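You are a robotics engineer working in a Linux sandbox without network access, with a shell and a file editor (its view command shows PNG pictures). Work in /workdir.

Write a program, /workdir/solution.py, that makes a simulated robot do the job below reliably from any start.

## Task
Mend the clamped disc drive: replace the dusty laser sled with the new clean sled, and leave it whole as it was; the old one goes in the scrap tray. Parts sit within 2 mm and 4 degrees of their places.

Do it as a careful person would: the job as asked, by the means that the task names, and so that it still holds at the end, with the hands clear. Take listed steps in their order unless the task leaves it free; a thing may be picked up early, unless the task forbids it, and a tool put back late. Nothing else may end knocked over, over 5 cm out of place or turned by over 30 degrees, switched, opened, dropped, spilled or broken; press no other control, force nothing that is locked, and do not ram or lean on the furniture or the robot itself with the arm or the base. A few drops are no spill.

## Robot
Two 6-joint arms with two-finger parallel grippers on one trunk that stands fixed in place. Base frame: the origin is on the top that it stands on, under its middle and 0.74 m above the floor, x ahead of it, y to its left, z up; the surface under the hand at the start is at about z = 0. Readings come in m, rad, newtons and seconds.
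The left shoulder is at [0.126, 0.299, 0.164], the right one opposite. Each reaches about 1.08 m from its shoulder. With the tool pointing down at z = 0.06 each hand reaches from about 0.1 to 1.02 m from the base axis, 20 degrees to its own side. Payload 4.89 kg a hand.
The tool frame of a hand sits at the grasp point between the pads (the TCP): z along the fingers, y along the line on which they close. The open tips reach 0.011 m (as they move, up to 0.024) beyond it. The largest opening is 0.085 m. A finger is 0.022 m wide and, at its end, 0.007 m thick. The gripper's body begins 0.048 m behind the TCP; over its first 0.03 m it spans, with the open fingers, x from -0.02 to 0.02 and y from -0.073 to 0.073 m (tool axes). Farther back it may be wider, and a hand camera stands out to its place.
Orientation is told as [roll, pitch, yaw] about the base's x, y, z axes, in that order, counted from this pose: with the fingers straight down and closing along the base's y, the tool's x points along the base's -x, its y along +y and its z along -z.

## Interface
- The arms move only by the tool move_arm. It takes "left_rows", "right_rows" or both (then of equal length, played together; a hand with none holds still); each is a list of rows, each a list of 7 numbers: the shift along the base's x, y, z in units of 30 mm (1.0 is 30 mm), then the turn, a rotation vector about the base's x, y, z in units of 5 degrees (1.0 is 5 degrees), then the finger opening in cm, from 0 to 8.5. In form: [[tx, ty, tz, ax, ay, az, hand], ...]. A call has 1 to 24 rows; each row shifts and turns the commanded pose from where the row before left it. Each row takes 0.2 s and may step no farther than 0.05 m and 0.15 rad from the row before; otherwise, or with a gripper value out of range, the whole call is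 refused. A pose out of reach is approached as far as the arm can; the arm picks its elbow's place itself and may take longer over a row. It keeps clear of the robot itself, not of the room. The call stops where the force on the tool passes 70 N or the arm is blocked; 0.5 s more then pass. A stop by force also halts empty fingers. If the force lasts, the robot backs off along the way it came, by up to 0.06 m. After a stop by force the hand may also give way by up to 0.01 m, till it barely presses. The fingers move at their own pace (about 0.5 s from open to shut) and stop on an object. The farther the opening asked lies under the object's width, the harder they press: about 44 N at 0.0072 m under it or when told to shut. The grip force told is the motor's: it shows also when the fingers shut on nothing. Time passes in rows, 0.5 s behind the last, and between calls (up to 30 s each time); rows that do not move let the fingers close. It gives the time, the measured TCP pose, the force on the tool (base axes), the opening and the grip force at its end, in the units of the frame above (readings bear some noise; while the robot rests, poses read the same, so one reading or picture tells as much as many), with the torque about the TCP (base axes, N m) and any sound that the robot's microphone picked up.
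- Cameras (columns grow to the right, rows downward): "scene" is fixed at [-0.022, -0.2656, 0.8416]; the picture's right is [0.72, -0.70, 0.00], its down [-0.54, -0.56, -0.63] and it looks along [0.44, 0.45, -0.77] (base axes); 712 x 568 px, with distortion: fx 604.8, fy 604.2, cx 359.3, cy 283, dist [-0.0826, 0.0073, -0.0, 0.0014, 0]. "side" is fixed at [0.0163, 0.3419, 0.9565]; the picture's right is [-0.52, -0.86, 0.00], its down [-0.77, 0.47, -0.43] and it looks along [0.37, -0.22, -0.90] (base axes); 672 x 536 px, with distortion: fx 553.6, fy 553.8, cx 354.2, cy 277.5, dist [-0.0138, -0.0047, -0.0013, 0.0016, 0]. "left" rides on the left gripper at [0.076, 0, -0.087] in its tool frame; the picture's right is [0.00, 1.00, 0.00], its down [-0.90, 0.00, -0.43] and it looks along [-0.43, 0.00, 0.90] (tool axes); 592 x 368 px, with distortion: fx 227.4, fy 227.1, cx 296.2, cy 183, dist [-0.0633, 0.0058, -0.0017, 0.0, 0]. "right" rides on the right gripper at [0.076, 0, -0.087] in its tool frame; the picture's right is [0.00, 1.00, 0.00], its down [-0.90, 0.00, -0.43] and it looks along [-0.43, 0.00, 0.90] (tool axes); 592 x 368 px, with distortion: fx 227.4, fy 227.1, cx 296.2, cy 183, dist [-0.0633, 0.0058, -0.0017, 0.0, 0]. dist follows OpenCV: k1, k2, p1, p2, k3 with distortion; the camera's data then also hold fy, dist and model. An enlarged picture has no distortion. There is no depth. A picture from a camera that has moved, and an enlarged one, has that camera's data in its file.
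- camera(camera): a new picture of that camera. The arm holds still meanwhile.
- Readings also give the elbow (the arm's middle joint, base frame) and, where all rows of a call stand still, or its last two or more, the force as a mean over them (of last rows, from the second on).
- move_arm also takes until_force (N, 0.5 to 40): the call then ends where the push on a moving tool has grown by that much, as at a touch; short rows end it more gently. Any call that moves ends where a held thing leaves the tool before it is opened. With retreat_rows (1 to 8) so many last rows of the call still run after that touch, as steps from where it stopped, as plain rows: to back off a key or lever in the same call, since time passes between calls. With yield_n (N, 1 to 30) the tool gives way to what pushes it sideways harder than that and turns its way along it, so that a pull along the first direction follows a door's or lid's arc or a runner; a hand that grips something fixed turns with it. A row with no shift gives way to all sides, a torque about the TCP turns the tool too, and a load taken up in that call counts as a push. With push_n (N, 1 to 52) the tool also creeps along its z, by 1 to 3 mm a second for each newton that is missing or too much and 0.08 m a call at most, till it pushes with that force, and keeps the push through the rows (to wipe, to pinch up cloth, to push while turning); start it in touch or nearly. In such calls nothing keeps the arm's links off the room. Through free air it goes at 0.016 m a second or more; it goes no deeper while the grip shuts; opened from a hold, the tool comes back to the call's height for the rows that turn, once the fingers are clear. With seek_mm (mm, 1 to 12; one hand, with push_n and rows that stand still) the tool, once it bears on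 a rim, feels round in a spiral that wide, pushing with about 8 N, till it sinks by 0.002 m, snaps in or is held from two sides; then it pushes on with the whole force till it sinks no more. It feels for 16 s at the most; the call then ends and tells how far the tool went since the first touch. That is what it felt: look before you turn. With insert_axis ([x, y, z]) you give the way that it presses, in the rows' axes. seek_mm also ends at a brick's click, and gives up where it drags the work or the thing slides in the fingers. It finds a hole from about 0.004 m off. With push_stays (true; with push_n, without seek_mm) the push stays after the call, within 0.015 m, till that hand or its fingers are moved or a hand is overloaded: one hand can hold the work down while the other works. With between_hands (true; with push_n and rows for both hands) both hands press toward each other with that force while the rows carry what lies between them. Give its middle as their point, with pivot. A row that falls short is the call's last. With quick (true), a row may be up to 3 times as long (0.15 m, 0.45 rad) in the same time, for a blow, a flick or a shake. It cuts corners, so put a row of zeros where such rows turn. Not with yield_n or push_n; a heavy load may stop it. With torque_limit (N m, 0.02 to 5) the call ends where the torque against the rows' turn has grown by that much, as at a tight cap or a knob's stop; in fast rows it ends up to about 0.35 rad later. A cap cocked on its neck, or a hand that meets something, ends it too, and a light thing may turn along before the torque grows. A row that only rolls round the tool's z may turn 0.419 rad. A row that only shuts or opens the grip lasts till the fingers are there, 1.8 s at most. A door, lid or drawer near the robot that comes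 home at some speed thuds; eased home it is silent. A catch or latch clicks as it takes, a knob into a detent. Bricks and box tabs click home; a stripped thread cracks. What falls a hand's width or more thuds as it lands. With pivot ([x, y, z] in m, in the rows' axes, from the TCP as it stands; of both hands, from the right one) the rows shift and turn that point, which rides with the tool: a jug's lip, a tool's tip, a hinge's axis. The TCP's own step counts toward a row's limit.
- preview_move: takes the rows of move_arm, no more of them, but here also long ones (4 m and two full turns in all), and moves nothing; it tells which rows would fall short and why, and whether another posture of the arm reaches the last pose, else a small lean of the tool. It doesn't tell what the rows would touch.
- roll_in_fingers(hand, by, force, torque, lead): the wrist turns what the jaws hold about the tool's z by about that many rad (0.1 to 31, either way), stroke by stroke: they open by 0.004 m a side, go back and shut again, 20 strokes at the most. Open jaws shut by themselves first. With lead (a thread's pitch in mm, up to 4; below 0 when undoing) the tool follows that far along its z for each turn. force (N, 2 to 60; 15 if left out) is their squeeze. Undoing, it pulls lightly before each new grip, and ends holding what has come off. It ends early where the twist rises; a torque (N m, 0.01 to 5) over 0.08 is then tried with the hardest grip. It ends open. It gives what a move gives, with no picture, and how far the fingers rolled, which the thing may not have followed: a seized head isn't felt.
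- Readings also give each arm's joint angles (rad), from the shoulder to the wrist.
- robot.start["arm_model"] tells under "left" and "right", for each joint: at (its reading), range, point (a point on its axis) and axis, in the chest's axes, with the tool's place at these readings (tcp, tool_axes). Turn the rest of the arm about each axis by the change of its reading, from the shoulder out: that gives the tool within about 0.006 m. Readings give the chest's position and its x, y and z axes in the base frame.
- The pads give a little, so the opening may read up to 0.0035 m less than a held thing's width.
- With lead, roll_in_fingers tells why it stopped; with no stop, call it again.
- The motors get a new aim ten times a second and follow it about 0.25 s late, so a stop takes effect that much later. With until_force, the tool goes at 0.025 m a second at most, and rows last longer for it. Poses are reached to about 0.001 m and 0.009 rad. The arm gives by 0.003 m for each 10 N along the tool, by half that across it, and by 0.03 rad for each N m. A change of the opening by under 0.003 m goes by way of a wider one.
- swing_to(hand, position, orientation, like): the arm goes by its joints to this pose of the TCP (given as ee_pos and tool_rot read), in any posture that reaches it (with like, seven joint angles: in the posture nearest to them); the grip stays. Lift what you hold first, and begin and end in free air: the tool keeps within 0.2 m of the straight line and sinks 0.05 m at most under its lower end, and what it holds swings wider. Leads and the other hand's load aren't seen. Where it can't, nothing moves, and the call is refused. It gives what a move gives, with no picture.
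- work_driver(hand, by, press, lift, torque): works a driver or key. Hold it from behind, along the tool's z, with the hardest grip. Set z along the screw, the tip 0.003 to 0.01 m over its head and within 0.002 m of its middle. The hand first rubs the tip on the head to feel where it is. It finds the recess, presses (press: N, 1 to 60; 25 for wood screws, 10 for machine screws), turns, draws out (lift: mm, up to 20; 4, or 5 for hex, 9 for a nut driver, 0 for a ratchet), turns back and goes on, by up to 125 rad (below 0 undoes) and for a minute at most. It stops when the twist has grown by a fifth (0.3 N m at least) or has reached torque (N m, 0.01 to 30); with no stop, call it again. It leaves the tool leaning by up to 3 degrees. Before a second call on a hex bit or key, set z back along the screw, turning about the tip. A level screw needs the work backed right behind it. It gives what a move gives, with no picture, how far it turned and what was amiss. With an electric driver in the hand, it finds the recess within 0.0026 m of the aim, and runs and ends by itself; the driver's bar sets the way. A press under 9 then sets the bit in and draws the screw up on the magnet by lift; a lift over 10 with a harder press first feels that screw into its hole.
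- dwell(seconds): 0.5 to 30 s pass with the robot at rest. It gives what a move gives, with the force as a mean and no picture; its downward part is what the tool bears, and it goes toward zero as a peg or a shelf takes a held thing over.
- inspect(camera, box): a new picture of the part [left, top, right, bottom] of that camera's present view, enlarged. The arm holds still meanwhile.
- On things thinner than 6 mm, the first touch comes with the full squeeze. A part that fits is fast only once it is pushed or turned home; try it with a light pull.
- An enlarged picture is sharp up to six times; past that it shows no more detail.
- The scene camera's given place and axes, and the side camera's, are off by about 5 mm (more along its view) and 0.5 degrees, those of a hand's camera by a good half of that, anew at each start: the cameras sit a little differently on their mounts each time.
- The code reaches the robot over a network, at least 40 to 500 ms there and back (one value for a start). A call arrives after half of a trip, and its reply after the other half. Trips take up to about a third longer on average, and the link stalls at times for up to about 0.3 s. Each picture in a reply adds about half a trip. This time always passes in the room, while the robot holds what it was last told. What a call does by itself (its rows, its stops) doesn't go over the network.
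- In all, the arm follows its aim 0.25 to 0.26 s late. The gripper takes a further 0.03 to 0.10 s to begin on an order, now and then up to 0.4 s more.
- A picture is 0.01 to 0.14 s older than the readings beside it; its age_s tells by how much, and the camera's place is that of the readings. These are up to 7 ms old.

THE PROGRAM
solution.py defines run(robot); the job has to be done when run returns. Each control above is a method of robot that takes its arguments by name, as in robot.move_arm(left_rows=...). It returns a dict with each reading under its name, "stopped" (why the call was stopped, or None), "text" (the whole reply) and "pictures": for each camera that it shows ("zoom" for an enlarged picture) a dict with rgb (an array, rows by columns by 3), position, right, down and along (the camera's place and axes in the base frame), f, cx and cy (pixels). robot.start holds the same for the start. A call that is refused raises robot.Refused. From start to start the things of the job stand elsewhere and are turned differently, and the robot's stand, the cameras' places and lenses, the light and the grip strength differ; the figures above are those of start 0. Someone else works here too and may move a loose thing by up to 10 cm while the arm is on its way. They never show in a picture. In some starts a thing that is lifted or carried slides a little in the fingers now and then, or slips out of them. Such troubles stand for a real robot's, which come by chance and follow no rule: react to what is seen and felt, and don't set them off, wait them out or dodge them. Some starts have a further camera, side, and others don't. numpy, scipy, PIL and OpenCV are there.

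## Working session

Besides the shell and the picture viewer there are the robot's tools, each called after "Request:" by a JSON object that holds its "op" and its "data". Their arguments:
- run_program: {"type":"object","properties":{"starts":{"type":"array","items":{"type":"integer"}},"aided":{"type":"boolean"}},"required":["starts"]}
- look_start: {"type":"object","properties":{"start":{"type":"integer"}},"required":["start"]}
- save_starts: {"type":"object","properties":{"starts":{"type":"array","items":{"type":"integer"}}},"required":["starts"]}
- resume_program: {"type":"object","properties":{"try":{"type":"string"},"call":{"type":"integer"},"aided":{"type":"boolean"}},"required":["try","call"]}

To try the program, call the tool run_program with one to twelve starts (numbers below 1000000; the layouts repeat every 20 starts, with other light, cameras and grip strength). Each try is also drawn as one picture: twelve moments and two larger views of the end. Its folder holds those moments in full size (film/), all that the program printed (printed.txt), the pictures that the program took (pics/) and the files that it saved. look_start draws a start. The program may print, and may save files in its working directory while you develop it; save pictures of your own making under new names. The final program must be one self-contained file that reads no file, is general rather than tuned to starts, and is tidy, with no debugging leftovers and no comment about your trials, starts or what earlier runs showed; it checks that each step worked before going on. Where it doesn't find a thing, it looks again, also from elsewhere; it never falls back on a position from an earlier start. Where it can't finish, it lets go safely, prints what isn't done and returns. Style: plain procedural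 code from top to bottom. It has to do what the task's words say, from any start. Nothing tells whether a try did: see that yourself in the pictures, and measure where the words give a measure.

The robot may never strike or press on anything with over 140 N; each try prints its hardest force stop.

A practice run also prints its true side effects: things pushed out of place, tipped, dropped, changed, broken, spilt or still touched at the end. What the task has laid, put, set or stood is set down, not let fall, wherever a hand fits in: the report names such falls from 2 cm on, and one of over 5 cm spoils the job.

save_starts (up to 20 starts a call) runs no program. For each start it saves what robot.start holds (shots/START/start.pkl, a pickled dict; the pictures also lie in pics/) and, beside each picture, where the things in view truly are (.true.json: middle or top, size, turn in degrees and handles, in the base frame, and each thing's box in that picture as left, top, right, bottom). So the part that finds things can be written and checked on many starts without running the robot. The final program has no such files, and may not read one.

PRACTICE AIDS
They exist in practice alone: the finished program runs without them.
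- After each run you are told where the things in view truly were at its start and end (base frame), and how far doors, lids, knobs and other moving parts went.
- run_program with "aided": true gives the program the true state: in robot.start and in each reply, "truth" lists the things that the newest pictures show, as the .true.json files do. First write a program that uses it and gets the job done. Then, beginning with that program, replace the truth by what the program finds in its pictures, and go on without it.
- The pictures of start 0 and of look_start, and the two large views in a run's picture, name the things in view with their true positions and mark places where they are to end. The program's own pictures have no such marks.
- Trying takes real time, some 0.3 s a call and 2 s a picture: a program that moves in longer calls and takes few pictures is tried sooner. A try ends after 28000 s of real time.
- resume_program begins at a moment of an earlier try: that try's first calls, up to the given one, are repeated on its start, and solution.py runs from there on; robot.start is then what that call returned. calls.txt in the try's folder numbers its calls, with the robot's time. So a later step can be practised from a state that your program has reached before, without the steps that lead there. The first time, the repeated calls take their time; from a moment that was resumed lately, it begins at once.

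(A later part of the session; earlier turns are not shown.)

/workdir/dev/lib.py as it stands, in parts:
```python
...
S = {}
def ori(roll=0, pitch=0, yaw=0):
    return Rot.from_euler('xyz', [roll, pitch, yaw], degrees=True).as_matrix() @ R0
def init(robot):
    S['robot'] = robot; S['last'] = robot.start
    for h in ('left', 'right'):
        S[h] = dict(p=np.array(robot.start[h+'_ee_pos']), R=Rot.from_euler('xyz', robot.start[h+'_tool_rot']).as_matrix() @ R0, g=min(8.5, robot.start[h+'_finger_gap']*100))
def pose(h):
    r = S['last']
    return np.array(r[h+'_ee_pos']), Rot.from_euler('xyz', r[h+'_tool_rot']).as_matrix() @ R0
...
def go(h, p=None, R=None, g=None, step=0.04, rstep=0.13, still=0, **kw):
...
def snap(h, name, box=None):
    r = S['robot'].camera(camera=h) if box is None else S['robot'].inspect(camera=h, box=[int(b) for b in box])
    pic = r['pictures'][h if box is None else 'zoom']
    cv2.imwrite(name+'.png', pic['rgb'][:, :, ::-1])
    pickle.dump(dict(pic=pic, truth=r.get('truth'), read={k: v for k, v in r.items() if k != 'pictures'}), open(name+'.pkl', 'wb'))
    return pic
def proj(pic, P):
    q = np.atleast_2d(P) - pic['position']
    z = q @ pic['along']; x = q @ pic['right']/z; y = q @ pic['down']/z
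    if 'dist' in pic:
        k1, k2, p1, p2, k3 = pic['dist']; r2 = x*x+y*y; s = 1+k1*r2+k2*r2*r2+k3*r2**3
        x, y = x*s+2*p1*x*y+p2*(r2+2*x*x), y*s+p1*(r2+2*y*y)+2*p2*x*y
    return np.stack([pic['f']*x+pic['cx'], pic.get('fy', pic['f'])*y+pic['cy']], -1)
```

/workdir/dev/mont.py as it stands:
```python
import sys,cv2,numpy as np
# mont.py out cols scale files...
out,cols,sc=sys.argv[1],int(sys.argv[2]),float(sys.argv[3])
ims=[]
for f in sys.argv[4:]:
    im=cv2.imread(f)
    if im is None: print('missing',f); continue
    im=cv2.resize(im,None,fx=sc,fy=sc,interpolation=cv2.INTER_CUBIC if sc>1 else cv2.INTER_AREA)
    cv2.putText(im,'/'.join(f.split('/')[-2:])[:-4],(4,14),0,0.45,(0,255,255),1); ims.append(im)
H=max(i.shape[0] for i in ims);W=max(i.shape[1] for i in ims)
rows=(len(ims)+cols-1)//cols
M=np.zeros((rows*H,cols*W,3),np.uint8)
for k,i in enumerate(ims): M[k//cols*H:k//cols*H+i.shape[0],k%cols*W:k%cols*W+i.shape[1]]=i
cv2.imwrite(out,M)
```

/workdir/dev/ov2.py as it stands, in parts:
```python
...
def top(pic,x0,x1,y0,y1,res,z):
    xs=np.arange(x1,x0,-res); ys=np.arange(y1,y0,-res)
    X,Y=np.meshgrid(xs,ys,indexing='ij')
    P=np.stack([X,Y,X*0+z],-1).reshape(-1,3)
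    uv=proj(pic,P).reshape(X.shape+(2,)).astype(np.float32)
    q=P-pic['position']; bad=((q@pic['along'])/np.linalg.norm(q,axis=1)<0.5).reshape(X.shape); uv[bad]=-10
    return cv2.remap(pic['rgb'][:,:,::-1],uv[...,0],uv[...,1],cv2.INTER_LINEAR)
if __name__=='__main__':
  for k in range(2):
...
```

Request:
{"op": "run_program", "data": {"starts": [0]}}

```text
start 0: the program ran to its end; ended at 81 s after 45 calls; force stops 0; side effects: none; picture: runs/005_start0/film.png
truly, at the start (base frame, m): clean sled middle [0.347, -0.157, 0.006], turned -115.0 degrees; taped drive lid middle [0.356, 0.172, 0.043], turned -90.0 degrees; drv scrap top [0.32, 0.345, 0.004], turned -90.0 degrees; leaflet middle [0.615, 0.044, 0.133], turned -91.0 degrees; scrap tray middle [0.32, 0.345, 0.013], turned -90.0 degrees
truly, at the end (base frame, m): clean sled middle [0.347, -0.157, 0.006], turned -115.0 degrees; taped drive lid middle [0.356, 0.172, 0.043], turned -90.0 degrees; drv scrap top [0.32, 0.345, 0.004], turned -90.0 degrees; leaflet middle [0.615, 0.044, 0.133], turned -91.0 degrees; scrap tray middle [0.32, 0.345, 0.013], turned -90.0 degrees; intake grille middle [0.325, -0.56, 0.041], turned -90.0 degrees; fan motor middle [0.44, -0.544, 0.041], turned -90.0 degrees; lint filter middle [0.325, -0.61, 0.041], turned -90.0 degrees; nozzle grille middle [0.315, -0.66, 0.03], turned -90.0 degrees; heater coil middle [0.43, -0.645, 0.031], turned -90.0 degrees
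 -0.01, 0.01] gap 0.0303 gf 0.0 stop None []
    err mm [-0.3 -0.1  0. ] [-0.11  0.    0.  ]
 left t 63.9 p [0.3497, 0.0198, 0.0235] rot [0. 0. 0.] F [-0.2, -0.2, 0.5] M [0.0, 0.02, -0.01] gap 0.0303 gf 0.1 stop stopped in row 8 (left hand): the force on the tool changed by as much as was asked; the commanded pose now lies on the row's line, as far along as the tool got []

 left t 65.0 p [0.3505, 0.0204, 0.0316] rot [-0.1 -0.1  0. ] F [-0.1, 0.9, -0.7] M [0.05, 0.03, 0.03] gap 0.0303 gf 0.0 stop None []
    err mm [ 0.5  0.4 -0.4] [-0.11 -0.11 -0.  ]
 left t 66.8 p [0.3504, 0.0204, 0.0315] rot [-0.1  0.   0. ] F [-0.1, -0.1, 0.3] M [0.03, 0.01, -0.01] gap 0.0204 gf 0.1 stop None []
    err mm [ 0.4  0.4 -0.5] [-0.11  0.    0.  ]
 left t 69.0 p [0.3505, 0.0203, 0.0241] rot [-0.1  0.   0. ] F [0.3, 0.5, 0.5] M [-0.01, -0.02, -0.01] gap 0.0204 gf 0.2 stop stopped in row 7 (left hand): the force on the tool changed by as much as was asked; the commanded pose now lies on the row's line, as far along as the tool got []

 left t 70.2 p [0.3492, 0.0193, 0.0318] rot [-0.1 -0.1  0. ] F [-0.3, -0.7, 0.1] M [-0.02, 0.0, -0.02] gap 0.0204 gf 0.2 stop None []
    err mm [-0.8 -0.7 -0.2] [ 0.   -0.11 -0.  ]
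 left t 72.0 p [0.3491, 0.0193, 0.0317] rot [-0.1  0.   0. ] F [-0.3, -1.0, 0.1] M [0.0, 0.01, -0.01] gap 0.0104 gf 0.0 stop None []
    err mm [-0.9 -0.7 -0.3] [0. 0. 0.]
 left t 74.3 p [0.3491, 0.0202, 0.0242] rot [-0.1  0.   0. ] F [-0.1, 0.1, 0.4] M [0.02, 0.01, -0.05] gap 0.0104 gf 0.0 stop stopped in row 8 (left hand): the force on the tool changed by as much as was asked; the commanded pose now lies on the row's line, as far along as the tool got []

 left t 75.4 p [0.3504, 0.02, 0.0325] rot [-0.1 -0.1  0. ] F [-0.3, 0.2, 0.2] M [0.02, 0.01, 0.01] gap 0.0104 gf 0.0 stop None []
    err mm [0.4 0.  0.5] [ 0.   -0.11 -0.  ]
 left t 77.2 p [0.3504, 0.0201, 0.0324] rot [-0.1 -0.1  0. ] F [-1.0, 0.2, -0.2] M [0.03, 0.04, -0.02] gap 0.0002 gf 31.8 stop None []
    err mm [0.4 0.1 0.4] [ 0.   -0.11 -0.  ]
 left t 79.6 p [0.3513, 0.0193, 0.024] rot [-0.1  0.   0. ] F [0.1, -0.4, 0.5] M [0.01, 0.03, -0.01] gap 0.0002 gf 32.1 stop stopped in row 8 (left hand): the force on the tool changed by as much as was asked; the commanded pose now lies on the row's line, as far along as the tool got []

 left t 80.7 p [0.3506, 0.0202, 0.0318] rot [-0.1 -0.1  0. ] F [0.7, -0.5, 0.6] M [0.0, 0.01, 0.02] gap 0.0002 gf 31.9 stop None []
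    err mm [ 0.6  0.2 -0.2] [ 0.   -0.11 -0.  ]
```

```bash
cd /workdir; cat $(ls -d runs/* | tail -1)/printed.txt
```

```text
 right t 2.9 p [0.3001, -0.3803, 0.3223] rot [ 0.3 -0.1  0. ] F [-0.3, -0.5, -0.4] M [-0.03, -0.03, -0.03] gap 0.0852 gf 0.2 stop None []
 left t 6.5 p [0.3497, 0.0208, 0.2198] rot [0.1 0.  0. ] F [-0.4, 0.2, -1.0] M [0.02, 0.04, -0.03] gap 0.0854 gf 0.0 stop None []
    err mm [-0.3  0.8 -0.2] [0.11 0.   0.  ]
 left t 7.9 p [0.35, 0.0206, 0.1189] rot [0.1 0.1 0. ] F [0.7, 0.5, 0.6] M [-0.03, 0.03, -0.01] gap 0.0854 gf 0.1 stop None []
    err mm [ 0.   0.6 -1.1] [ 0.11  0.11 -0.  ]
 left t 9.0 p [0.3499, 0.0207, 0.1188] rot [0. 0. 0.] F [0.4, -0.4, 0.9] M [-0.02, -0.02, -0.03] gap 0.0854 gf 0.0 stop None []
    err mm [-0.1  0.7 -1.2] [0. 0. 0.]
 left t 10.7 p [0.3499, 0.0207, 0.1188] rot [0. 0. 0.] F [0.0, -0.4, -1.0] M [0.01, -0.04, 0.01] gap 0.0854 gf 0.0 stop None []
    err mm [-0.1  0.7 -1.2] [0. 0. 0.]
 left t 11.7 p [0.3505, 0.0204, 0.0783] rot [0.  0.1 0. ] F [0.0, -0.5, 0.7] M [0.02, 0.02, 0.0] gap 0.0854 gf 0.1 stop None []
    err mm [ 0.5  0.4 -1.7] [0.   0.11 0.  ]
 left t 12.8 p [0.35, 0.0208, 0.0687] rot [0. 0. 0.] F [0.0, 0.0, 0.8] M [0.03, -0.03, 0.0] gap 0.0854 gf 0.1 stop None []
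    err mm [ 0.   0.8 -1.3] [0. 0. 0.]
 left t 13.8 p [0.3501, 0.0207, 0.0594] rot [0. 0. 0.] F [-0.5, -0.4, 0.2] M [0.0, -0.01, -0.01] gap 0.0854 gf 0.1 stop None []
    err mm [ 0.1  0.7 -0.6] [0. 0. 0.]
 left t 14.9 p [0.3502, 0.0207, 0.0596] rot [0. 0. 0.] F [0.2, 0.4, 1.1] M [0.02, 0.0, 0.03] gap 0.0854 gf 0.0 stop None []
    err mm [-0.1  0.7 -0.4] [0. 0. 0.]
 left t 15.9 p [0.3502, 0.0207, 0.0596] rot [0. 0. 0.] F [0.2, -1.0, 0.2] M [-0.03, 0.02, 0.02] gap 0.0854 gf 0.1 stop None []
    err mm [-0.4  0.7 -0.4] [0. 0. 0.]
 left t 17.0 p [0.351, 0.0205, 0.0596] rot [0. 0. 0.] F [0.7, 0.5, -0.2] M [0.03, -0.01, -0.01] gap 0.0854 gf 0.0 stop None []
    err mm [ 0.1  0.5 -0.4] [0. 0. 0.]
 left t 18.0 p [0.3509, 0.0205, 0.0596] rot [0. 0. 0.] F [0.5, -0.4, 0.4] M [-0.03, 0.03, 0.01] gap 0.0854 gf 0.0 stop None []
    err mm [-0.3  0.5 -0.4] [0. 0. 0.]
 left t 19.1 p [0.3509, 0.0205, 0.0596] rot [0. 0. 0.] F [-0.5, -0.6, 0.0] M [0.0, 0.0, 0.02] gap 0.0854 gf 0.0 stop None []
    err mm [ 0.   0.2 -0.4] [0. 0. 0.]
 left t 20.1 p [0.3509, 0.0205, 0.0596] rot [0. 0. 0.] F [-0.2, -0.3, -0.3] M [0.0, -0.01, 0.01] gap 0.0854 gf 0.0 stop None []
    err mm [ 0.3 -0.1 -0.4] [0. 0. 0.]
 left t 21.2 p [0.3501, 0.0212, 0.0592] rot [0. 0. 0.] F [0.1, 0.4, -0.1] M [-0.01, -0.02, -0.01] gap 0.0854 gf 0.1 stop None []
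    err mm [-0.2  0.3 -0.8] [0. 0. 0.]
 left t 22.2 p [0.3504, 0.0209, 0.0592] rot [0. 0. 0.] F [0.6, -0.1, -0.6] M [0.02, 0.0, 0.02] gap 0.0854 gf 0.1 stop None []
    err mm [ 0.4 -0.3 -0.8] [0. 0. 0.]
 left t 25.7 p [0.3499, 0.0199, 0.0595] rot [ -0.1  -0.1 -90. ] F [0.5, -0.2, -1.1] M [0.02, 0.0, 0.01] gap 0.0854 gf 0.0 stop None []
    err mm [-0.1 -0.1 -0.5] [-0.11  0.11 -0.01]
 left t 29.1 p [0.3491, 0.0202, 0.0591] rot [0.  0.  0.2] F [-0.1, -0.3, 0.7] M [0.02, -0.03, 0.02] gap 0.0854 gf 0.2 stop None []
    err mm [-0.9  0.2 -0.9] [0.   0.   0.17]
 left t 30.8 p [0.3501, 0.0195, 0.0313] rot [0. 0. 0.] F [-0.3, 0.9, -0.6] M [-0.02, 0.0, -0.03] gap 0.0854 gf 0.1 stop None []
    err mm [ 0.1 -0.5 -0.7] [0. 0. 0.]
 left t 34.8 p [0.3505, 0.02, 0.0108] rot [0. 0. 0.] F [0.0, -0.2, 1.2] M [0.0, 0.01, 0.0] gap 0.0854 gf 0.0 stop stopped in row 16 (left hand): the force on the tool changed by as much as was asked; the commanded pose now lies on the row's line, as far along as the tool got []
time_s: 34.8
left_ee_pos: [0.3505, 0.02, 0.0108]
left_tool_rot: [0.0, 0.0, 0.0]
left_ft_force: [0.0, -0.2, 1.2]
left_moment: [0.0, 0.01, 0.0]
left_finger_gap: 0.0854
left_gripper_force: 0.0
left_joint
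 left t 35.9 p [0.3498, 0.0206, 0.0322] rot [-0.1 -0.1  0. ] F [0.2, -0.1, 0.7] M [0.03, 0.02, 0.01] gap 0.0854 gf 0.2 stop None []
    err mm [-0.2  0.6  0.2] [-0.11 -0.11 -0.  ]
 left t 37.7 p [0.3497, 0.0206, 0.032] rot [0. 0. 0.] F [-0.4, 0.1, 0.5] M [-0.01, -0.04, -0.01] gap 0.0704 gf 0.1 stop None []
    err mm [-0.3  0.6  0. ] [0. 0. 0.]
 left t 41.1 p [0.3501, 0.02, 0.016] rot [0. 0. 0.] F [-0.1, 0.0, 0.6] M [0.02, 0.01, -0.02] gap 0.0704 gf 0.2 stop stopped in row 12 (left hand): the force on the tool changed by as much as was asked; the commanded pose now lies on the row's line, as far along as the tool got []

 left t 42.3 p [0.3499, 0.0199, 0.0318] rot [-0.1 -0.1  0. ] F [-0.7, 0.7, -0.7] M [0.02, -0.02, 0.0] gap 0.0704 gf 0.1 stop None []
    err mm [-0.1 -0.1 -0.2] [-0.11 -0.11 -0.  ]
 left t 44.2 p [0.3499, 0.02, 0.0316] rot [-0.1  0.   0. ] F [0.1, -0.7, -0.2] M [-0.01, -0.02, -0.02] gap 0.0603 gf 0.0 stop None []
    err mm [-0.1  0.  -0.4] [-0.11  0.    0.  ]
 left t 47.2 p [0.3497, 0.0201, 0.0189] rot [0. 0. 0.] F [-0.7, -0.1, 1.1] M [0.03, -0.02, 0.02] gap 0.0603 gf 0.0 stop stopped in row 11 (left hand): the force on the tool changed by as much as was asked; the commanded pose now lies on the row's line, as far along as the tool got []

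 left t 48.2 p [0.3508, 0.0202, 0.0321] rot [-0.1 -0.1  0. ] F [0.4, 0.4, 0.4] M [-0.01, 0.01, -0.01] gap 0.0603 gf 0.0 stop None []
    err mm [0.8 0.2 0.1] [-0.11 -0.11 -0.  ]
 left t 50.1 p [0.3508, 0.0204, 0.032] rot [-0.1  0.   0. ] F [0.1, 0.0, 0.2] M [-0.01, -0.01, -0.01] gap 0.0504 gf 0.1 stop None []
    err mm [0.8 0.4 0. ] [-0.11  0.    0.  ]
 left t 52.8 p [0.3508, 0.0194, 0.0209] rot [0. 0. 0.] F [0.1, -0.7, 0.5] M [0.05, 0.01, 0.01] gap 0.0504 gf 0.0 stop stopped in row 9 (left hand): the force on the tool changed by as much as was asked; the commanded pose now lies on the row's line, as far along as the tool got []

 left t 54.0 p [0.3497, 0.0201, 0.0321] rot [-0.1 -0.1  0. ] F [0.8, 0.4, -0.3] M [0.0, 0.0, 0.0] gap 0.0504 gf 0.1 stop None []
    err mm [-0.3  0.1  0.1] [-0.11 -0.11 -0.  ]
 left t 55.9 p [0.3497, 0.0201, 0.0324] rot [-0.1  0.   0. ] F [0.7, 0.7, -0.7] M [0.02, 0.0, 0.01] gap 0.0401 gf 0.0 stop None []
    err mm [-0.3  0.1  0.4] [-0.11  0.    0.  ]
 left t 58.5 p [0.3492, 0.0203, 0.0224] rot [0. 0. 0.] F [-0.5, -0.4, 1.1] M [-0.03, -0.01, -0.01] gap 0.0401 gf 0.1 stop stopped in row 8 (left hand): the force on the tool changed by as much as was asked; the commanded pose now lies on the row's line, as far along as the tool got []

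 left t 59.6 p [0.3498, 0.0198, 0.0322] rot [-0.1 -0.1  0. ] F [-1.5, -0.9, 0.0] M [0.01, 0.02, -0.04] gap 0.0401 gf 0.1 stop None []
    err mm [-0.2 -0.2  0.2] [-0.11 -0.11 -0.  ]
 left t 61.5 p [0.3497, 0.0199, 0.032] rot [-0.1  0.   0. ] F [-0.1, 0.9, 0.6] M [-0.01, -0.01, 0.01] gap 0.0303 gf 0.0 stop None []
    err mm [-0.3 -0.1  0. ] [-0.11  0.    0.  ]
 left t 63.9 p [0.3497, 0.0198, 0.0235] rot [0. 0. 0.] F [-0.2, -0.2, 0.5] M [0.0, 0.02, -0.01] gap 0.0303 gf 0.1 stop stopped in row 8 (left hand): the force on the tool changed by as much as was asked; the commanded pose now lies on the row's line, as far along as the tool got []

 left t 65.0 p [0.3505, 0.0204, 0.0316] rot [-0.1 -0.1  0. ] F [-0.1, 0.9, -0.7] M [0.05, 0.03, 0.03] gap 0.0303 gf 0.0 stop None []
    err mm [ 0.5  0.4 -0.4] [-0.11 -0.11 -0.  ]
 left t 66.8 p [0.3504, 0.0204, 0.0315] rot [-0.1  0.   0. ] F [-0.1, -0.1, 0.3] M [0.03, 0.01, -0.01] gap 0.0204 gf 0.1 stop None []
    err mm [ 0.4  0.4 -0.5] [-0.11  0.    0.  ]
 left t 69.0 p [0.3505, 0.0203, 0.0241] rot [-0.1  0.   0. ] F [0.3, 0.5, 0.5] M [-0.01, -0.02, -0.01] gap 0.0204 gf 0.2 stop stopped in row 7 (left hand): the force on the tool changed by as much as was asked; the commanded pose now lies on the row's line, as far along as the tool got []

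 left t 70.2 p [0.3492, 0.0193, 0.0318] rot [-0.1 -0.1  0. ] F [-0.3, -0.7, 0.1] M [-0.02, 0.0, -0.02] gap 0.0204 gf 0.2 stop None []
    err mm [-0.8 -0.7 -0.2] [ 0.   -0.11 -0.  ]
 left t 72.0 p [0.3491, 0.0193, 0.0317] rot [-0.1  0.   0. ] F [-0.3, -1.0, 0.1] M [0.0, 0.01, -0.01] gap 0.0104 gf 0.0 stop None []
    err mm [-0.9 -0.7 -0.3] [0. 0. 0.]
 left t 74.3 p [0.3491, 0.0202, 0.0242] rot [-0.1  0.   0. ] F [-0.1, 0.1, 0.4] M [0.02, 0.01, -0.05] gap 0.0104 gf 0.0 stop stopped in row 8 (left hand): the force on the tool changed by as much as was asked; the commanded pose now lies on the row's line, as far along as the tool got []

 left t 75.4 p [0.3504, 0.02, 0.0325] rot [-0.1 -0.1  0. ] F [-0.3, 0.2, 0.2] M [0.02, 0.01, 0.01] gap 0.0104 gf 0.0 stop None []
    err mm [0.4 0.  0.5] [ 0.   -0.11 -0.  ]
 left t 77.2 p [0.3504, 0.0201, 0.0324] rot [-0.1 -0.1  0. ] F [-1.0, 0.2, -0.2] M [0.03, 0.04, -0.02] gap 0.0002 gf 31.8 stop None []
    err mm [0.4 0.1 0.4] [ 0.   -0.11 -0.  ]
 left t 79.6 p [0.3513, 0.0193, 0.024] rot [-0.1  0.   0. ] F [0.1, -0.4, 0.5] M [0.01, 0.03, -0.01] gap 0.0002 gf 32.1 stop stopped in row 8 (left hand): the force on the tool changed by as much as was asked; the commanded pose now lies on the row's line, as far along as the tool got []

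 left t 80.7 p [0.3506, 0.0202, 0.0318] rot [-0.1 -0.1  0. ] F [0.7, -0.5, 0.6] M [0.0, 0.01, 0.02] gap 0.0002 gf 31.9 stop None []
    err mm [ 0.6  0.2 -0.2] [ 0.   -0.11 -0.  ]
```

```bash
cd /workdir; cat >> dev/lib.py <<'E'
def G(p=None, R=None, h='left', tol=None, **k):
    r = go(h, p, R, meas=False, **k)
    if r['stopped']:
        S[h]['p'], S[h]['R'] = pose(h)
    return r
def fine(p, R=None, h='left', tol=0.0003, n=4):
    p = np.array(p, float)
    G(p, R, h)
    for i in range(n):
        e = p - pose(h)[0]
        if np.abs(e).max() < tol: break
        G(S[h]['p']+e, None, h)
def down(z, f=3, h='left', step=0.0015):
    p = S[h]['p'].copy(); p0 = p.copy(); p[2] = z
    r = go(h, p, None, meas=False, step=step, until_force=f)
    if r['stopped']: S[h]['p'][2] = pose(h)[0][2]
    return r
def rel(d, h='left', **k):
    return G(S[h]['p']+np.array(d), None, h, **k)
def truth(name=None):
    for t in S['last'].get('truth', []):
        if name is None or name in t['name']: print('  TRUE', t)
E
cat > dev/e5.py <<'E'
def run(robot):
    init(robot)
    G([0.30, -0.38, 0.32], h='right')
    G([0.356, 0.172, 0.22], ori(0,0,-90), g=2.2)
    G([0.356, 0.172, 0.09])
    fine([0.356, 0.172, 0.072])
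    snap('left','a0')
    down(0.05)
    rel([0,0,0.002])
    r=G(g=0, p=S['left']['p'], still=3); print(r['text'])
    snap('left','a1'); truth()
    for i in range(4):
        r=rel([0,0,0.002], still=2)
    snap('left','a2'); truth('lid')
    r=rel([0,0,0.04], step=0.01, still=3); print(r['text'])
    snap('left','a3'); truth()
    G([0.42, -0.15, 0.11], step=0.02)
    snap('left','a4'); truth()
    down(0.03, 4, step=0.003)
    snap('left','a5'); truth()
    G(g=2.2, p=S['left']['p'], still=3)
    rel([0,0,0.05], step=0.02)
    snap('left','a6'); truth()
    G([0.356, 0.172, 0.14], g=8.5)
    k=0
    for yaw in (-90,-45, 0, 45, 90):
        G([0.35, 0.172, 0.07], ori(0,0,yaw))
        snap('left', 'v%d'%k); snap('left', 'z%d'%k,[190,110,400,240]); k+=1
    truth()
E
cat dev/lib.py dev/e5.py > solution.py
```

```text
(no output)
```

Request:
{"op": "run_program", "data": {"starts": [0], "aided": true}}

```text
start 0: the program ran to its end; ended at 60 s after 41 calls; force stops 0; side effects: none; picture: runs/006_start0/film.png
truly, at the start (base frame, m): clean sled middle [0.347, -0.157, 0.006], turned -115.0 degrees; taped drive lid middle [0.356, 0.172, 0.043], turned -90.0 degrees; drv scrap top [0.32, 0.345, 0.004], turned -90.0 degrees; leaflet middle [0.615, 0.044, 0.133], turned -91.0 degrees; scrap tray middle [0.32, 0.345, 0.013], turned -90.0 degrees
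truly, at the end (base frame, m): clean sled middle [0.347, -0.157, 0.006], turned -115.0 degrees; deck plate middle [0.335, 0.172, 0.029], turned -90.0 degrees; taped drive lid middle [0.415, -0.149, 0.026], turned -90.0 degrees; dusty laser sled middle [0.319, 0.172, 0.028], turned -90.0 degrees; drv scrap top [0.32, 0.345, 0.004], turned -90.0 degrees; scrap tray middle [0.32, 0.345, 0.013], turned -90.0 degrees; leaflet middle [0.615, 0.044, 0.133], turned -91.0 degrees; intake grille middle [0.325, -0.56, 0.041], turned -90.0 degrees; fan motor middle [0.44, -0.544, 0.041], turned -90.0 degrees; lint filter middle [0.325, -0.61, 0.041], turned -90.0 degrees; nozzle grille middle [0.315, -0.66, 0.03], turned -90.0 degrees; heater coil middle [0.43, -0.645, 0.031], turned -90.0 degrees
 rot [  0.   -0.4 -90. ] F [0.4, -0.4, -0.5] M [-0.02, -0.01, -0.01] gap 0.085 gf 0.1 stop None []
 left t 45.9 p [0.3498, 0.173, 0.0706] rot [ -0.1  -0.2 -90. ] F [0.5, -0.2, -0.8] M [-0.01, -0.01, -0.04] gap 0.085 gf 0.0 stop None []
 left t 49.3 p [0.3485, 0.1725, 0.07] rot [  0.1  -0.2 -44.8] F [0.6, 0.0, -0.6] M [0.0, 0.0, 0.01] gap 0.085 gf 0.1 stop None []
 left t 52.6 p [0.3492, 0.1731, 0.0702] rot [ 0.1 -0.2  0.2] F [-0.2, 0.1, -0.6] M [-0.01, 0.03, 0.0] gap 0.085 gf 0.0 stop None []
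 left t 55.8 p [0.3492, 0.1728, 0.07] rot [ 0.   0.1 45.2] F [0.0, -0.7, -0.4] M [0.03, 0.03, -0.01] gap 0.085 gf 0.1 stop None []
 left t 59.1 p [0.3496, 0.1732, 0.0698] rot [ 0.1  0.1 90. ] F [0.2, 0.6, 0.0] M [-0.02, 0.0, 0.03] gap 0.085 gf 0.0 stop None []
  TRUE {'name': 'clean sled', 'centre': [0.347, -0.157, 0.006], 'size': [0.042, 0.024, 0.006], 'yaw': -115.0, 'tilt': 0, 'foot_top_z': [0.003, 0.009]}
  TRUE {'name': 'deck plate', 'centre': [0.335, 0.172, 0.029], 'size': [0.052, 0.076, 0.008], 'yaw': -90.0, 'tilt': 0, 'foot_top_z': [0.025, 0.033]}
  TRUE {'name': 'taped drive lid', 'centre': [0.415, -0.149, 0.026], 'size': [0.132, 0.13, 0.023], 'yaw': -90.0, 'tilt': 3, 'foot_top_z': [0.01, 0.041]}
  TRUE {'name': 'dusty laser sled', 'centre': [0.319, 0.172, 0.028], 'size': [0.042, 0.024, 0.006], 'yaw': -90.0, 'tilt': 0, 'foot_top_z': [0.025, 0.031]}
  TRUE {'name': 'drv scrap', 'top': [0.32, 0.345, 0.004], 'size': [0.094, 0.124], 'yaw': -90.0}
  TRUE {'name': 'scrap tray', 'centre': [0.32, 0.345, 0.013], 'size': [0.1, 0.13, 0.025], 'yaw': -90.0, 'tilt': 0, 'foot_top_z': [0.0, 0.025]}
  TRUE {'name': 'leaflet', 'centre': [0.615, 0.044, 0.133], 'size': [0.42, 0.193, 0.265], 'yaw': -91.0, 'tilt': 0, 'foot_top_z': [0.0, 0.265]}
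  TRUE {'name': 'intake grille', 'centre': [0.325, -0.56, 0.041], 'size': [0.004, 0.072, 0.072], 'yaw': -90.0, 'tilt': 0, 'foot_top_z': [0.005, 0.077]}
  TRUE {'name': 'fan motor', 'centre': [0.44, -0.544, 0.041], 'size': [0.054, 0.072, 0.072], 'yaw': -90.0, 'tilt': 0, 'foot_top_z': [0.005, 0.077]}
  TRUE {'name': 'lint filter', 'centre': [0.325, -0.61, 0.041], 'size': [0.004, 0.072, 0.072], 'yaw': -90.0, 'tilt': 0, 'foot_top_z': [0.005, 0.077]}
  TRUE {'name': 'nozzle grille', 'centre': [0.315, -0.66, 0.03], 'size': [0.004, 0.052, 0.052], 'yaw': -90.0, 'tilt': 0, 'foot_top_z': [0.004, 0.056]}
  TRUE {'name': 'heater coil', 'centre': [0.43, -0.645, 0.031], 'size': [0.054, 0.052, 0.052], 'yaw': -90.0, 'tilt': 2, 'foot_top_z': [0.004, 0.058]}
```

```bash
cd /workdir; cd $(ls -d runs/* | tail -1); pwd; grep -E "^ left|^ right|TRUE.*(lid|sled|plate|shield|cover)|sound" printed.txt | cut -c1-260;  python ../../dev/mont.py /tmp/m.png 3 1 a0.png a1.png a3.png a4.png a5.png a6.png v0.png v2.png v3.png z0.png z2.png z3.png
```

```text
/workdir/runs/006_start0
 right t 2.9 p [0.3001, -0.3803, 0.3223] rot [ 0.3 -0.1  0. ] F [-0.3, -0.5, -0.4] M [-0.03, -0.03, -0.03] gap 0.0852 gf 0.2 stop None []
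 left t 6.4 p [0.3544, 0.1726, 0.2195] rot [  0.    0.4 -90.2] F [0.7, 0.4, -0.9] M [0.03, -0.01, -0.01] gap 0.022 gf 0.1 stop None []
 left t 8.1 p [0.3563, 0.1725, 0.0883] rot [ -0.1   0.  -89.9] F [-0.1, -0.4, -0.2] M [-0.03, -0.01, 0.04] gap 0.022 gf 0.0 stop None []
 left t 9.1 p [0.3553, 0.1716, 0.0707] rot [ -0.1   0.  -89.9] F [0.4, -0.2, 0.0] M [0.01, -0.01, 0.0] gap 0.022 gf 0.2 stop None []
 left t 10.1 p [0.3562, 0.1729, 0.0723] rot [  0.   -0.1 -89.9] F [0.2, 0.4, -0.5] M [0.03, -0.01, 0.01] gap 0.022 gf 0.0 stop None []
 left t 11.2 p [0.356, 0.1717, 0.0717] rot [ -0.1  -0.1 -89.9] F [0.1, 0.2, -0.2] M [-0.03, -0.03, -0.02] gap 0.022 gf 0.0 stop None []
 left t 14.6 p [0.356, 0.1718, 0.0605] rot [ -0.1  -0.1 -89.9] F [-0.1, -0.9, 0.8] M [0.0, 0.02, -0.01] gap 0.022 gf 0.1 stop stopped in row 10 (left hand): the force on the tool changed by as much as was asked; the commanded pose now lies on the row's line, a
 left t 15.6 p [0.3559, 0.1717, 0.0628] rot [  0.   -0.1 -89.9] F [0.8, 0.1, -0.6] M [0.01, 0.01, 0.01] gap 0.022 gf 0.2 stop None []
 left t 17.5 p [0.3583, 0.1717, 0.0628] rot [  0.3  -0.1 -90. ] F [8.6, -1.0, -0.4] M [-0.02, -0.08, -0.03] gap 0.0028 gf 38.3 stop None ['heard: pop']
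  TRUE {'name': 'clean sled', 'centre': [0.347, -0.157, 0.006], 'size': [0.042, 0.024, 0.006], 'yaw': -115.0, 'tilt': 0, 'foot_top_z': [0.003, 0.009]}
  TRUE {'name': 'taped drive lid', 'centre': [0.355, 0.172, 0.042], 'size': [0.132, 0.13, 0.023], 'yaw': -90.0, 'tilt': 0, 'foot_top_z': [0.031, 0.054]}
 left t 19.4 p [0.3585, 0.1721, 0.0653] rot [  0.4  -0.2 -90. ] F [6.0, -0.4, -1.2] M [-0.04, -0.14, -0.03] gap 0.0028 gf 38.8 stop None []
 left t 20.9 p [0.3575, 0.1721, 0.0676] rot [  0.5  -0.1 -90. ] F [5.7, -0.1, -0.9] M [-0.01, -0.22, -0.05] gap 0.0028 gf 38.6 stop None []
 left t 22.4 p [0.3571, 0.1715, 0.0685] rot [  0.6   0.  -90. ] F [6.4, 1.1, -0.9] M [0.08, -0.28, -0.01] gap 0.0028 gf 38.4 stop None []
 left t 23.8 p [0.3559, 0.172, 0.0707] rot [ -0.1  -0.1 -89.9] F [0.1, -0.7, -0.5] M [-0.02, 0.01, -0.03] gap 0.0028 gf 38.7 stop None []
  TRUE {'name': 'taped drive lid', 'centre': [0.353, 0.172, 0.05], 'size': [0.132, 0.13, 0.023], 'yaw': -90.0, 'tilt': 0, 'foot_top_z': [0.038, 0.062]}
 left t 26.8 p [0.3566, 0.1723, 0.1105] rot [  0.   -0.1 -89.9] F [0.5, -0.1, -0.6] M [0.04, 0.0, -0.02] gap 0.0028 gf 38.6 stop None []
  TRUE {'name': 'clean sled', 'centre': [0.347, -0.157, 0.006], 'size': [0.042, 0.024, 0.006], 'yaw': -115.0, 'tilt': 0, 'foot_top_z': [0.003, 0.009]}
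  TRUE {'name': 'taped drive lid', 'centre': [0.353, 0.172, 0.09], 'size': [0.132, 0.13, 0.023], 'yaw': -90.0, 'tilt': 0, 'foot_top_z': [0.078, 0.101]}
 left t 31.5 p [0.4178, -0.1486, 0.1099] rot [ -0.1   0.  -89.9] F [0.1, 0.0, -0.4] M [0.01, 0.0, -0.02] gap 0.0028 gf 38.7 stop None []
  TRUE {'name': 'clean sled', 'centre': [0.347, -0.157, 0.006], 'size': [0.042, 0.024, 0.006], 'yaw': -115.0, 'tilt': 0, 'foot_top_z': [0.003, 0.009]}
  TRUE {'name': 'taped drive lid', 'centre': [0.415, -0.149, 0.089], 'size': [0.132, 0.13, 0.023], 'yaw': -90.0, 'tilt': 0, 'foot_top_z': [0.078, 0.101]}
 left t 37.3 p [0.4188, -0.1504, 0.0497] rot [  0.   -0.1 -89.9] F [-0.3, 0.0, 0.4] M [-0.06, -0.03, 0.0] gap 0.0028 gf 38.2 stop stopped in row 22 (left hand): the force on the tool changed by as much as was asked; the commanded pose now lies on the row's lin
  TRUE {'name': 'clean sled', 'centre': [0.347, -0.157, 0.006], 'size': [0.042, 0.024, 0.006], 'yaw': -115.0, 'tilt': 0, 'foot_top_z': [0.003, 0.009]}
  TRUE {'name': 'taped drive lid', 'centre': [0.415, -0.15, 0.029], 'size': [0.132, 0.13, 0.023], 'yaw': -90.0, 'tilt': 0, 'foot_top_z': [0.018, 0.041]}
 left t 39.6 p [0.4188, -0.1504, 0.0496] rot [  0.   -0.1 -89.9] F [0.2, 0.3, -0.5] M [-0.01, 0.01, 0.0] gap 0.022 gf 0.2 stop None []
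 left t 41.0 p [0.419, -0.1502, 0.1003] rot [  0.   -0.1 -89.9] F [0.3, 0.3, -0.2] M [-0.01, -0.02, -0.03] gap 0.022 gf 0.1 stop None []
  TRUE {'name': 'clean sled', 'centre': [0.347, -0.157, 0.006], 'size': [0.042, 0.024, 0.006], 'yaw': -115.0, 'tilt': 0, 'foot_top_z': [0.003, 0.009]}
  TRUE {'name': 'taped drive lid', 'centre': [0.415, -0.149, 0.026], 'size': [0.132, 0.13, 0.023], 'yaw': -90.0, 'tilt': 3, 'foot_top_z': [0.01, 0.041]}
 left t 44.6 p [0.3552, 0.1732, 0.1393] rot [  0.   -0.4 -90. ] F [0.4, -0.4, -0.5] M [-0.02, -0.01, -0.01] gap 0.085 gf 0.1 stop None []
 left t 45.9 p [0.3498, 0.173, 0.0706] rot [ -0.1  -0.2 -90. ] F [0.5, -0.2, -0.8] M [-0.01, -0.01, -0.04] gap 0.085 gf 0.0 stop None []
 left t 49.3 p [0.3485, 0.1725, 0.07] rot [  0.1  -0.2 -44.8] F [0.6, 0.0, -0.6] M [0.0, 0.0, 0.01] gap 0.085 gf 0.1 stop None []
 left t 52.6 p [0.3492, 0.1731, 0.0702] rot [ 0.1 -0.2  0.2] F [-0.2, 0.1, -0.6] M [-0.01, 0.03, 0.0] gap 0.085 gf 0.0 stop None []
 left t 55.8 p [0.3492, 0.1728, 0.07] rot [ 0.   0.1 45.2] F [0.0, -0.7, -0.4] M [0.03, 0.03, -0.01] gap 0.085 gf 0.1 stop None []
 left t 59.1 p [0.3496, 0.1732, 0.0698] rot [ 0.1  0.1 90. ] F [0.2, 0.6, 0.0] M [-0.02, 0.0, 0.03] gap 0.085 gf 0.0 stop None []
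  TRUE {'name': 'clean sled', 'centre': [0.347, -0.157, 0.006], 'size': [0.042, 0.024, 0.006], 'yaw': -115.0, 'tilt': 0, 'foot_top_z': [0.003, 0.009]}
  TRUE {'name': 'deck plate', 'centre': [0.335, 0.172, 0.029], 'size': [0.052, 0.076, 0.008], 'yaw': -90.0, 'tilt': 0, 'foot_top_z': [0.025, 0.033]}
  TRUE {'name': 'taped drive lid', 'centre': [0.415, -0.149, 0.026], 'size': [0.132, 0.13, 0.023], 'yaw': -90.0, 'tilt': 3, 'foot_top_z': [0.01, 0.041]}
  TRUE {'name': 'dusty laser sled', 'centre': [0.319, 0.172, 0.028], 'size': [0.042, 0.024, 0.006], 'yaw': -90.0, 'tilt': 0, 'foot_top_z': [0.025, 0.031]}
```

View /tmp/m.png

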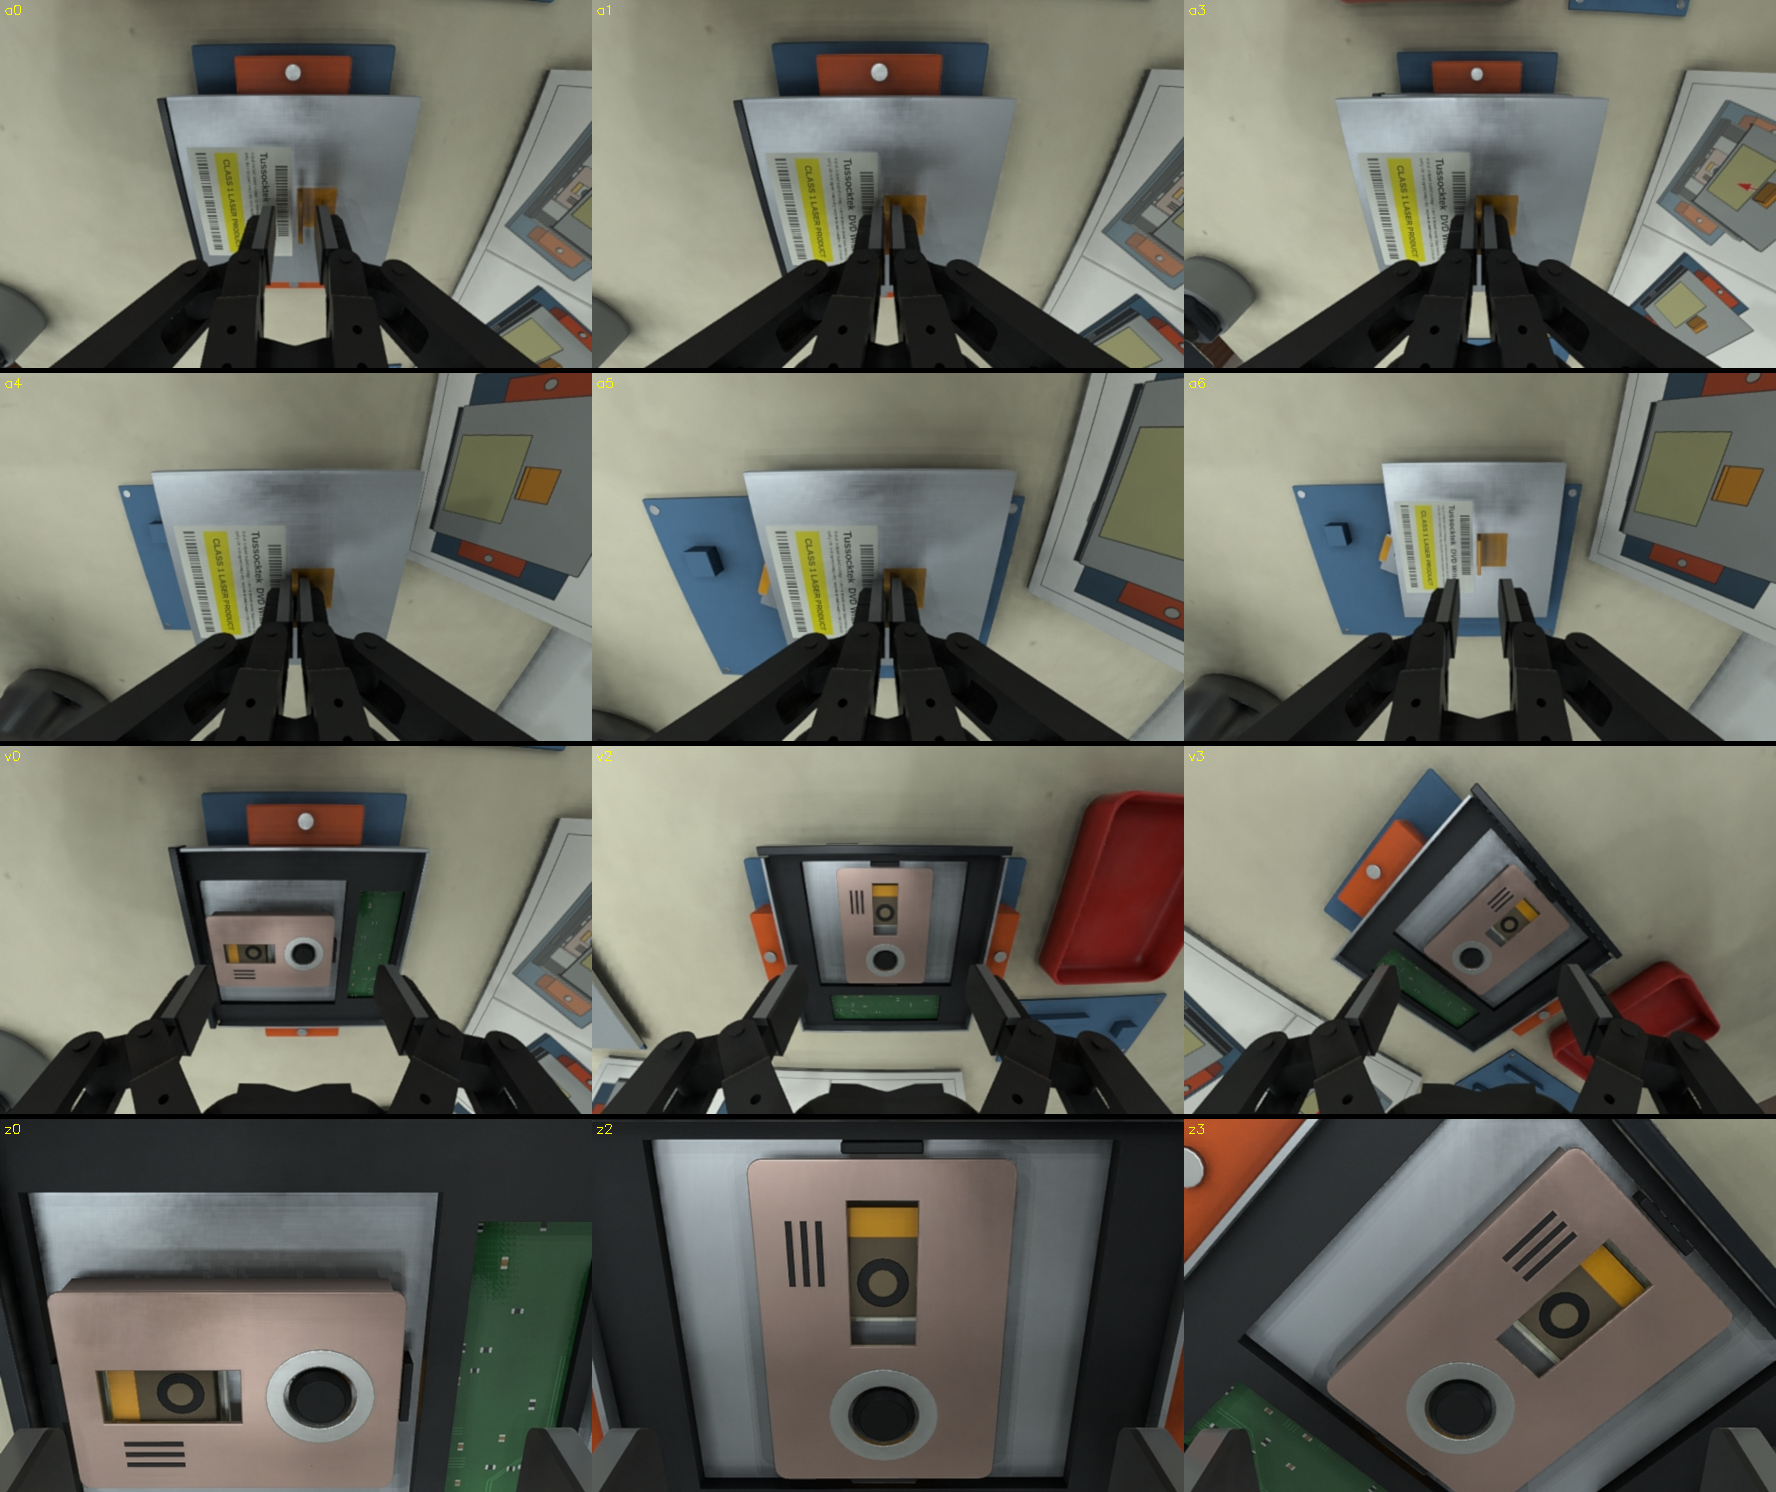

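```bash
cd /workdir; cat > dev/cal.py <<'E'
import sys,pickle,numpy as np,cv2,itertools
sys.path.insert(0,'/workdir/dev'); from lib import *
from scipy.optimize import least_squares
def load(run,name): return pickle.load(open(f'/workdir/runs/{run}/{name}.pkl','rb'))['pic']
def corr(pic,m):
    B=np.stack([pic['right'],pic['down'],pic['along']],1)
    u,s,vt=np.linalg.svd(B);B=u@vt
    B2=B@Rot.from_rotvec(m[3:6]).as_matrix()
    q=dict(pic); q['position']=pic['position']+B@m[:3]; q['right'],q['down'],q['along']=B2.T
    return q
def top(pic,x0,x1,y0,y1,res,z,interp=cv2.INTER_CUBIC):
    xs=np.arange(x1,x0,-res); ys=np.arange(y1,y0,-res)
    X,Y=np.meshgrid(xs,ys,indexing='ij')
    P=np.stack([X,Y,X*0+z],-1).reshape(-1,3)
    uv=proj(pic,P).reshape(X.shape+(2,)).astype(np.float32)
    return cv2.remap(pic['rgb'][:,:,::-1],uv[...,0],uv[...,1],interp)
def grid(im,x1,y1,res,step=0.01,ox=0,oy=0):
    im=im.copy();H,W=im.shape[:2];o=im.copy()
    for x in np.arange(np.floor((x1-ox)/step)*step,x1-ox-H*res,-step):
        r=int(round((x1-ox-x)/res)); cv2.line(o,(0,r),(W,r),(0,255,0),1); cv2.putText(im,'%g'%round(x*1e3),(0,r-2),0,0.4,(0,255,255),1)
    for y in np.arange(np.floor((y1-oy)/step)*step,y1-oy-W*res,-step):
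        c=int(round((y1-oy-y)/res)); cv2.line(o,(c,0),(c,H),(0,255,0),1); cv2.putText(im,'%g'%round(y*1e3),(c+2,12),0,0.4,(0,255,255),1)
    return cv2.addWeighted(im,0.7,o,0.3,0)
if __name__=='__main__':
    pics=[load('004_start0','v%d'%k) for k in range(11)]
    m=np.zeros(6); z=0.0364; res=0.0004
    x0,x1,y0,y1=0.285,0.36,0.12,0.225
    for it in range(4):
        ims=[cv2.cvtColor(top(corr(p,m),x0-.01,x1+.01,y0-.01,y1+.01,res,z),cv2.COLOR_BGR2GRAY).astype(np.float32) for p in pics]
        ims=[cv2.GaussianBlur(i,(0,0),1.5) for i in ims]
        ref=ims[1]; obs=[]
        pts=[(x,y) for x in (0.305,0.32,0.338) for y in (0.143,0.172,0.2)]
        for j,(x,y) in enumerate(pts):
            r=int(round((x1+.01-x)/res));c=int(round((y1+.01-y)/res)); h=30; s=25 if it==0 else 6
            x,y=x1+.01-r*res,y1+.01-c*res
            T=ref[r-h:r+h+1,c-h:c+h+1]
            for k,im in enumerate(ims):
                W=im[r-h-s:r+h+s+1,c-h-s:c+h+s+1]
                N=cv2.matchTemplate(W,T,cv2.TM_CCOEFF_NORMED); a,b=np.unravel_index(N.argmax(),N.shape)
                if N.max()<0.8 or min(a,b)==0 or max(a,b)==2*s: continue
                da=.5*(N[a-1,b]-N[a+1,b])/(N[a-1,b]-2*N[a,b]+N[a+1,b]);db=.5*(N[a,b-1]-N[a,b+1])/(N[a,b-1]-2*N[a,b]+N[a,b+1])
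                P=np.array([x-(a+da-s)*res,y-(b+db-s)*res,z])
                obs.append((j,k,proj(corr(pics[k],m),P)[0]))
        def f(v):
            cs=[corr(p,v[:6]) for p in pics]
            return np.concatenate([proj(cs[k],[v[7+2*j],v[8+2*j],v[6]])[0]-uv for j,k,uv in obs])
        r=least_squares(f,np.r_[m,z,np.ravel(pts)],loss='soft_l1',f_scale=0.2,x_scale=1e-3)
        m=r.x[:6];z=r.x[6];e=f(r.x)
        sd=np.sqrt(np.diag(np.linalg.inv(r.jac.T@r.jac)))*0.15
        print(len(obs),np.round(m[:3]*1e3,2),np.round(np.degrees(m[3:]),3),z,'rms',e.std(),'sd',np.round(sd[:7]*1e3,2))
    np.save('/workdir/dev/m0_left.npy',m)
    e=e.reshape(-1,2)
    for k in range(11): 
        q=[e[i] for i,o in enumerate(obs) if o[1]==k]
        if q: print(k,len(q),np.round(np.mean(q,0),2),np.round(np.std(q,0),2))
E
python dev/cal.py
```

```text
80 [-0.03  0.53  1.81] [-0.174  0.391 -0.457] 0.03594072525569069 rms 0.8082780132786936 sd [0.28 0.17 0.52 0.92 1.56 3.25 0.22]
78 [-0.17  0.43  1.82] [-0.185  0.429 -0.554] 0.035813364198889835 rms 0.18578154995466892 sd [0.27 0.16 0.5  0.87 1.54 3.24 0.22]
78 [-0.17  0.42  1.82] [-0.185  0.43  -0.556] 0.03580725259506518 rms 0.1848067648334757 sd [0.27 0.16 0.5  0.87 1.54 3.23 0.22]
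78 [-0.17  0.42  1.83] [-0.184  0.43  -0.557] 0.03580698798952922 rms 0.18485065386816996 sd [0.27 0.16 0.5  0.87 1.54 3.23 0.22]
0 9 [-0.02  0.02] [0.08 0.04]
1 9 [ 0.09 -0.09] [0.14 0.09]
2 7 [-0.03 -0.  ] [0.05 0.06]
3 6 [ 0.19 -0.17] [0.09 0.28]
4 8 [ 0.1  -0.09] [0.09 0.16]
5 8 [-0.21  0.27] [0.15 0.17]
6 6 [0.07 0.04] [0.05 0.06]
7 5 [-0.33  0.13] [0.05 0.08]
8 7 [-0.13 -0.05] [0.04 0.13]
9 6 [ 0.13 -0.1 ] [0.12 0.25]
10 7 [0.06 0.03] [0.13 0.22]
```

```bash
cd /workdir; cat > dev/v1.py <<'E'
from cal import *
m=np.load('/workdir/dev/m0_left.npy')
def T(run,n,x0,x1,y0,y1,res,z): return grid(top(corr(load(run,n),m),x0,x1,y0,y1,res,z),x1,y1,res)
a=[T('004_start0',n,0.26,0.52,-0.23,-0.05,0.0004,z) for n,z in (('v11',0.003),('v12',0.003),('v12',0.025),('v13',0.025))]
b=[T('004_start0',n,0.36,0.56,0.28,0.46,0.0004,z) for n,z in (('v14',0.003),('v14',0.013),('v15',0.013),('v16',0.013))]
cv2.imwrite('/tmp/m.png',np.vstack([np.hstack(a),np.hstack(b)]))
E
cd dev; python v1.py
```

```text
(no output)
```

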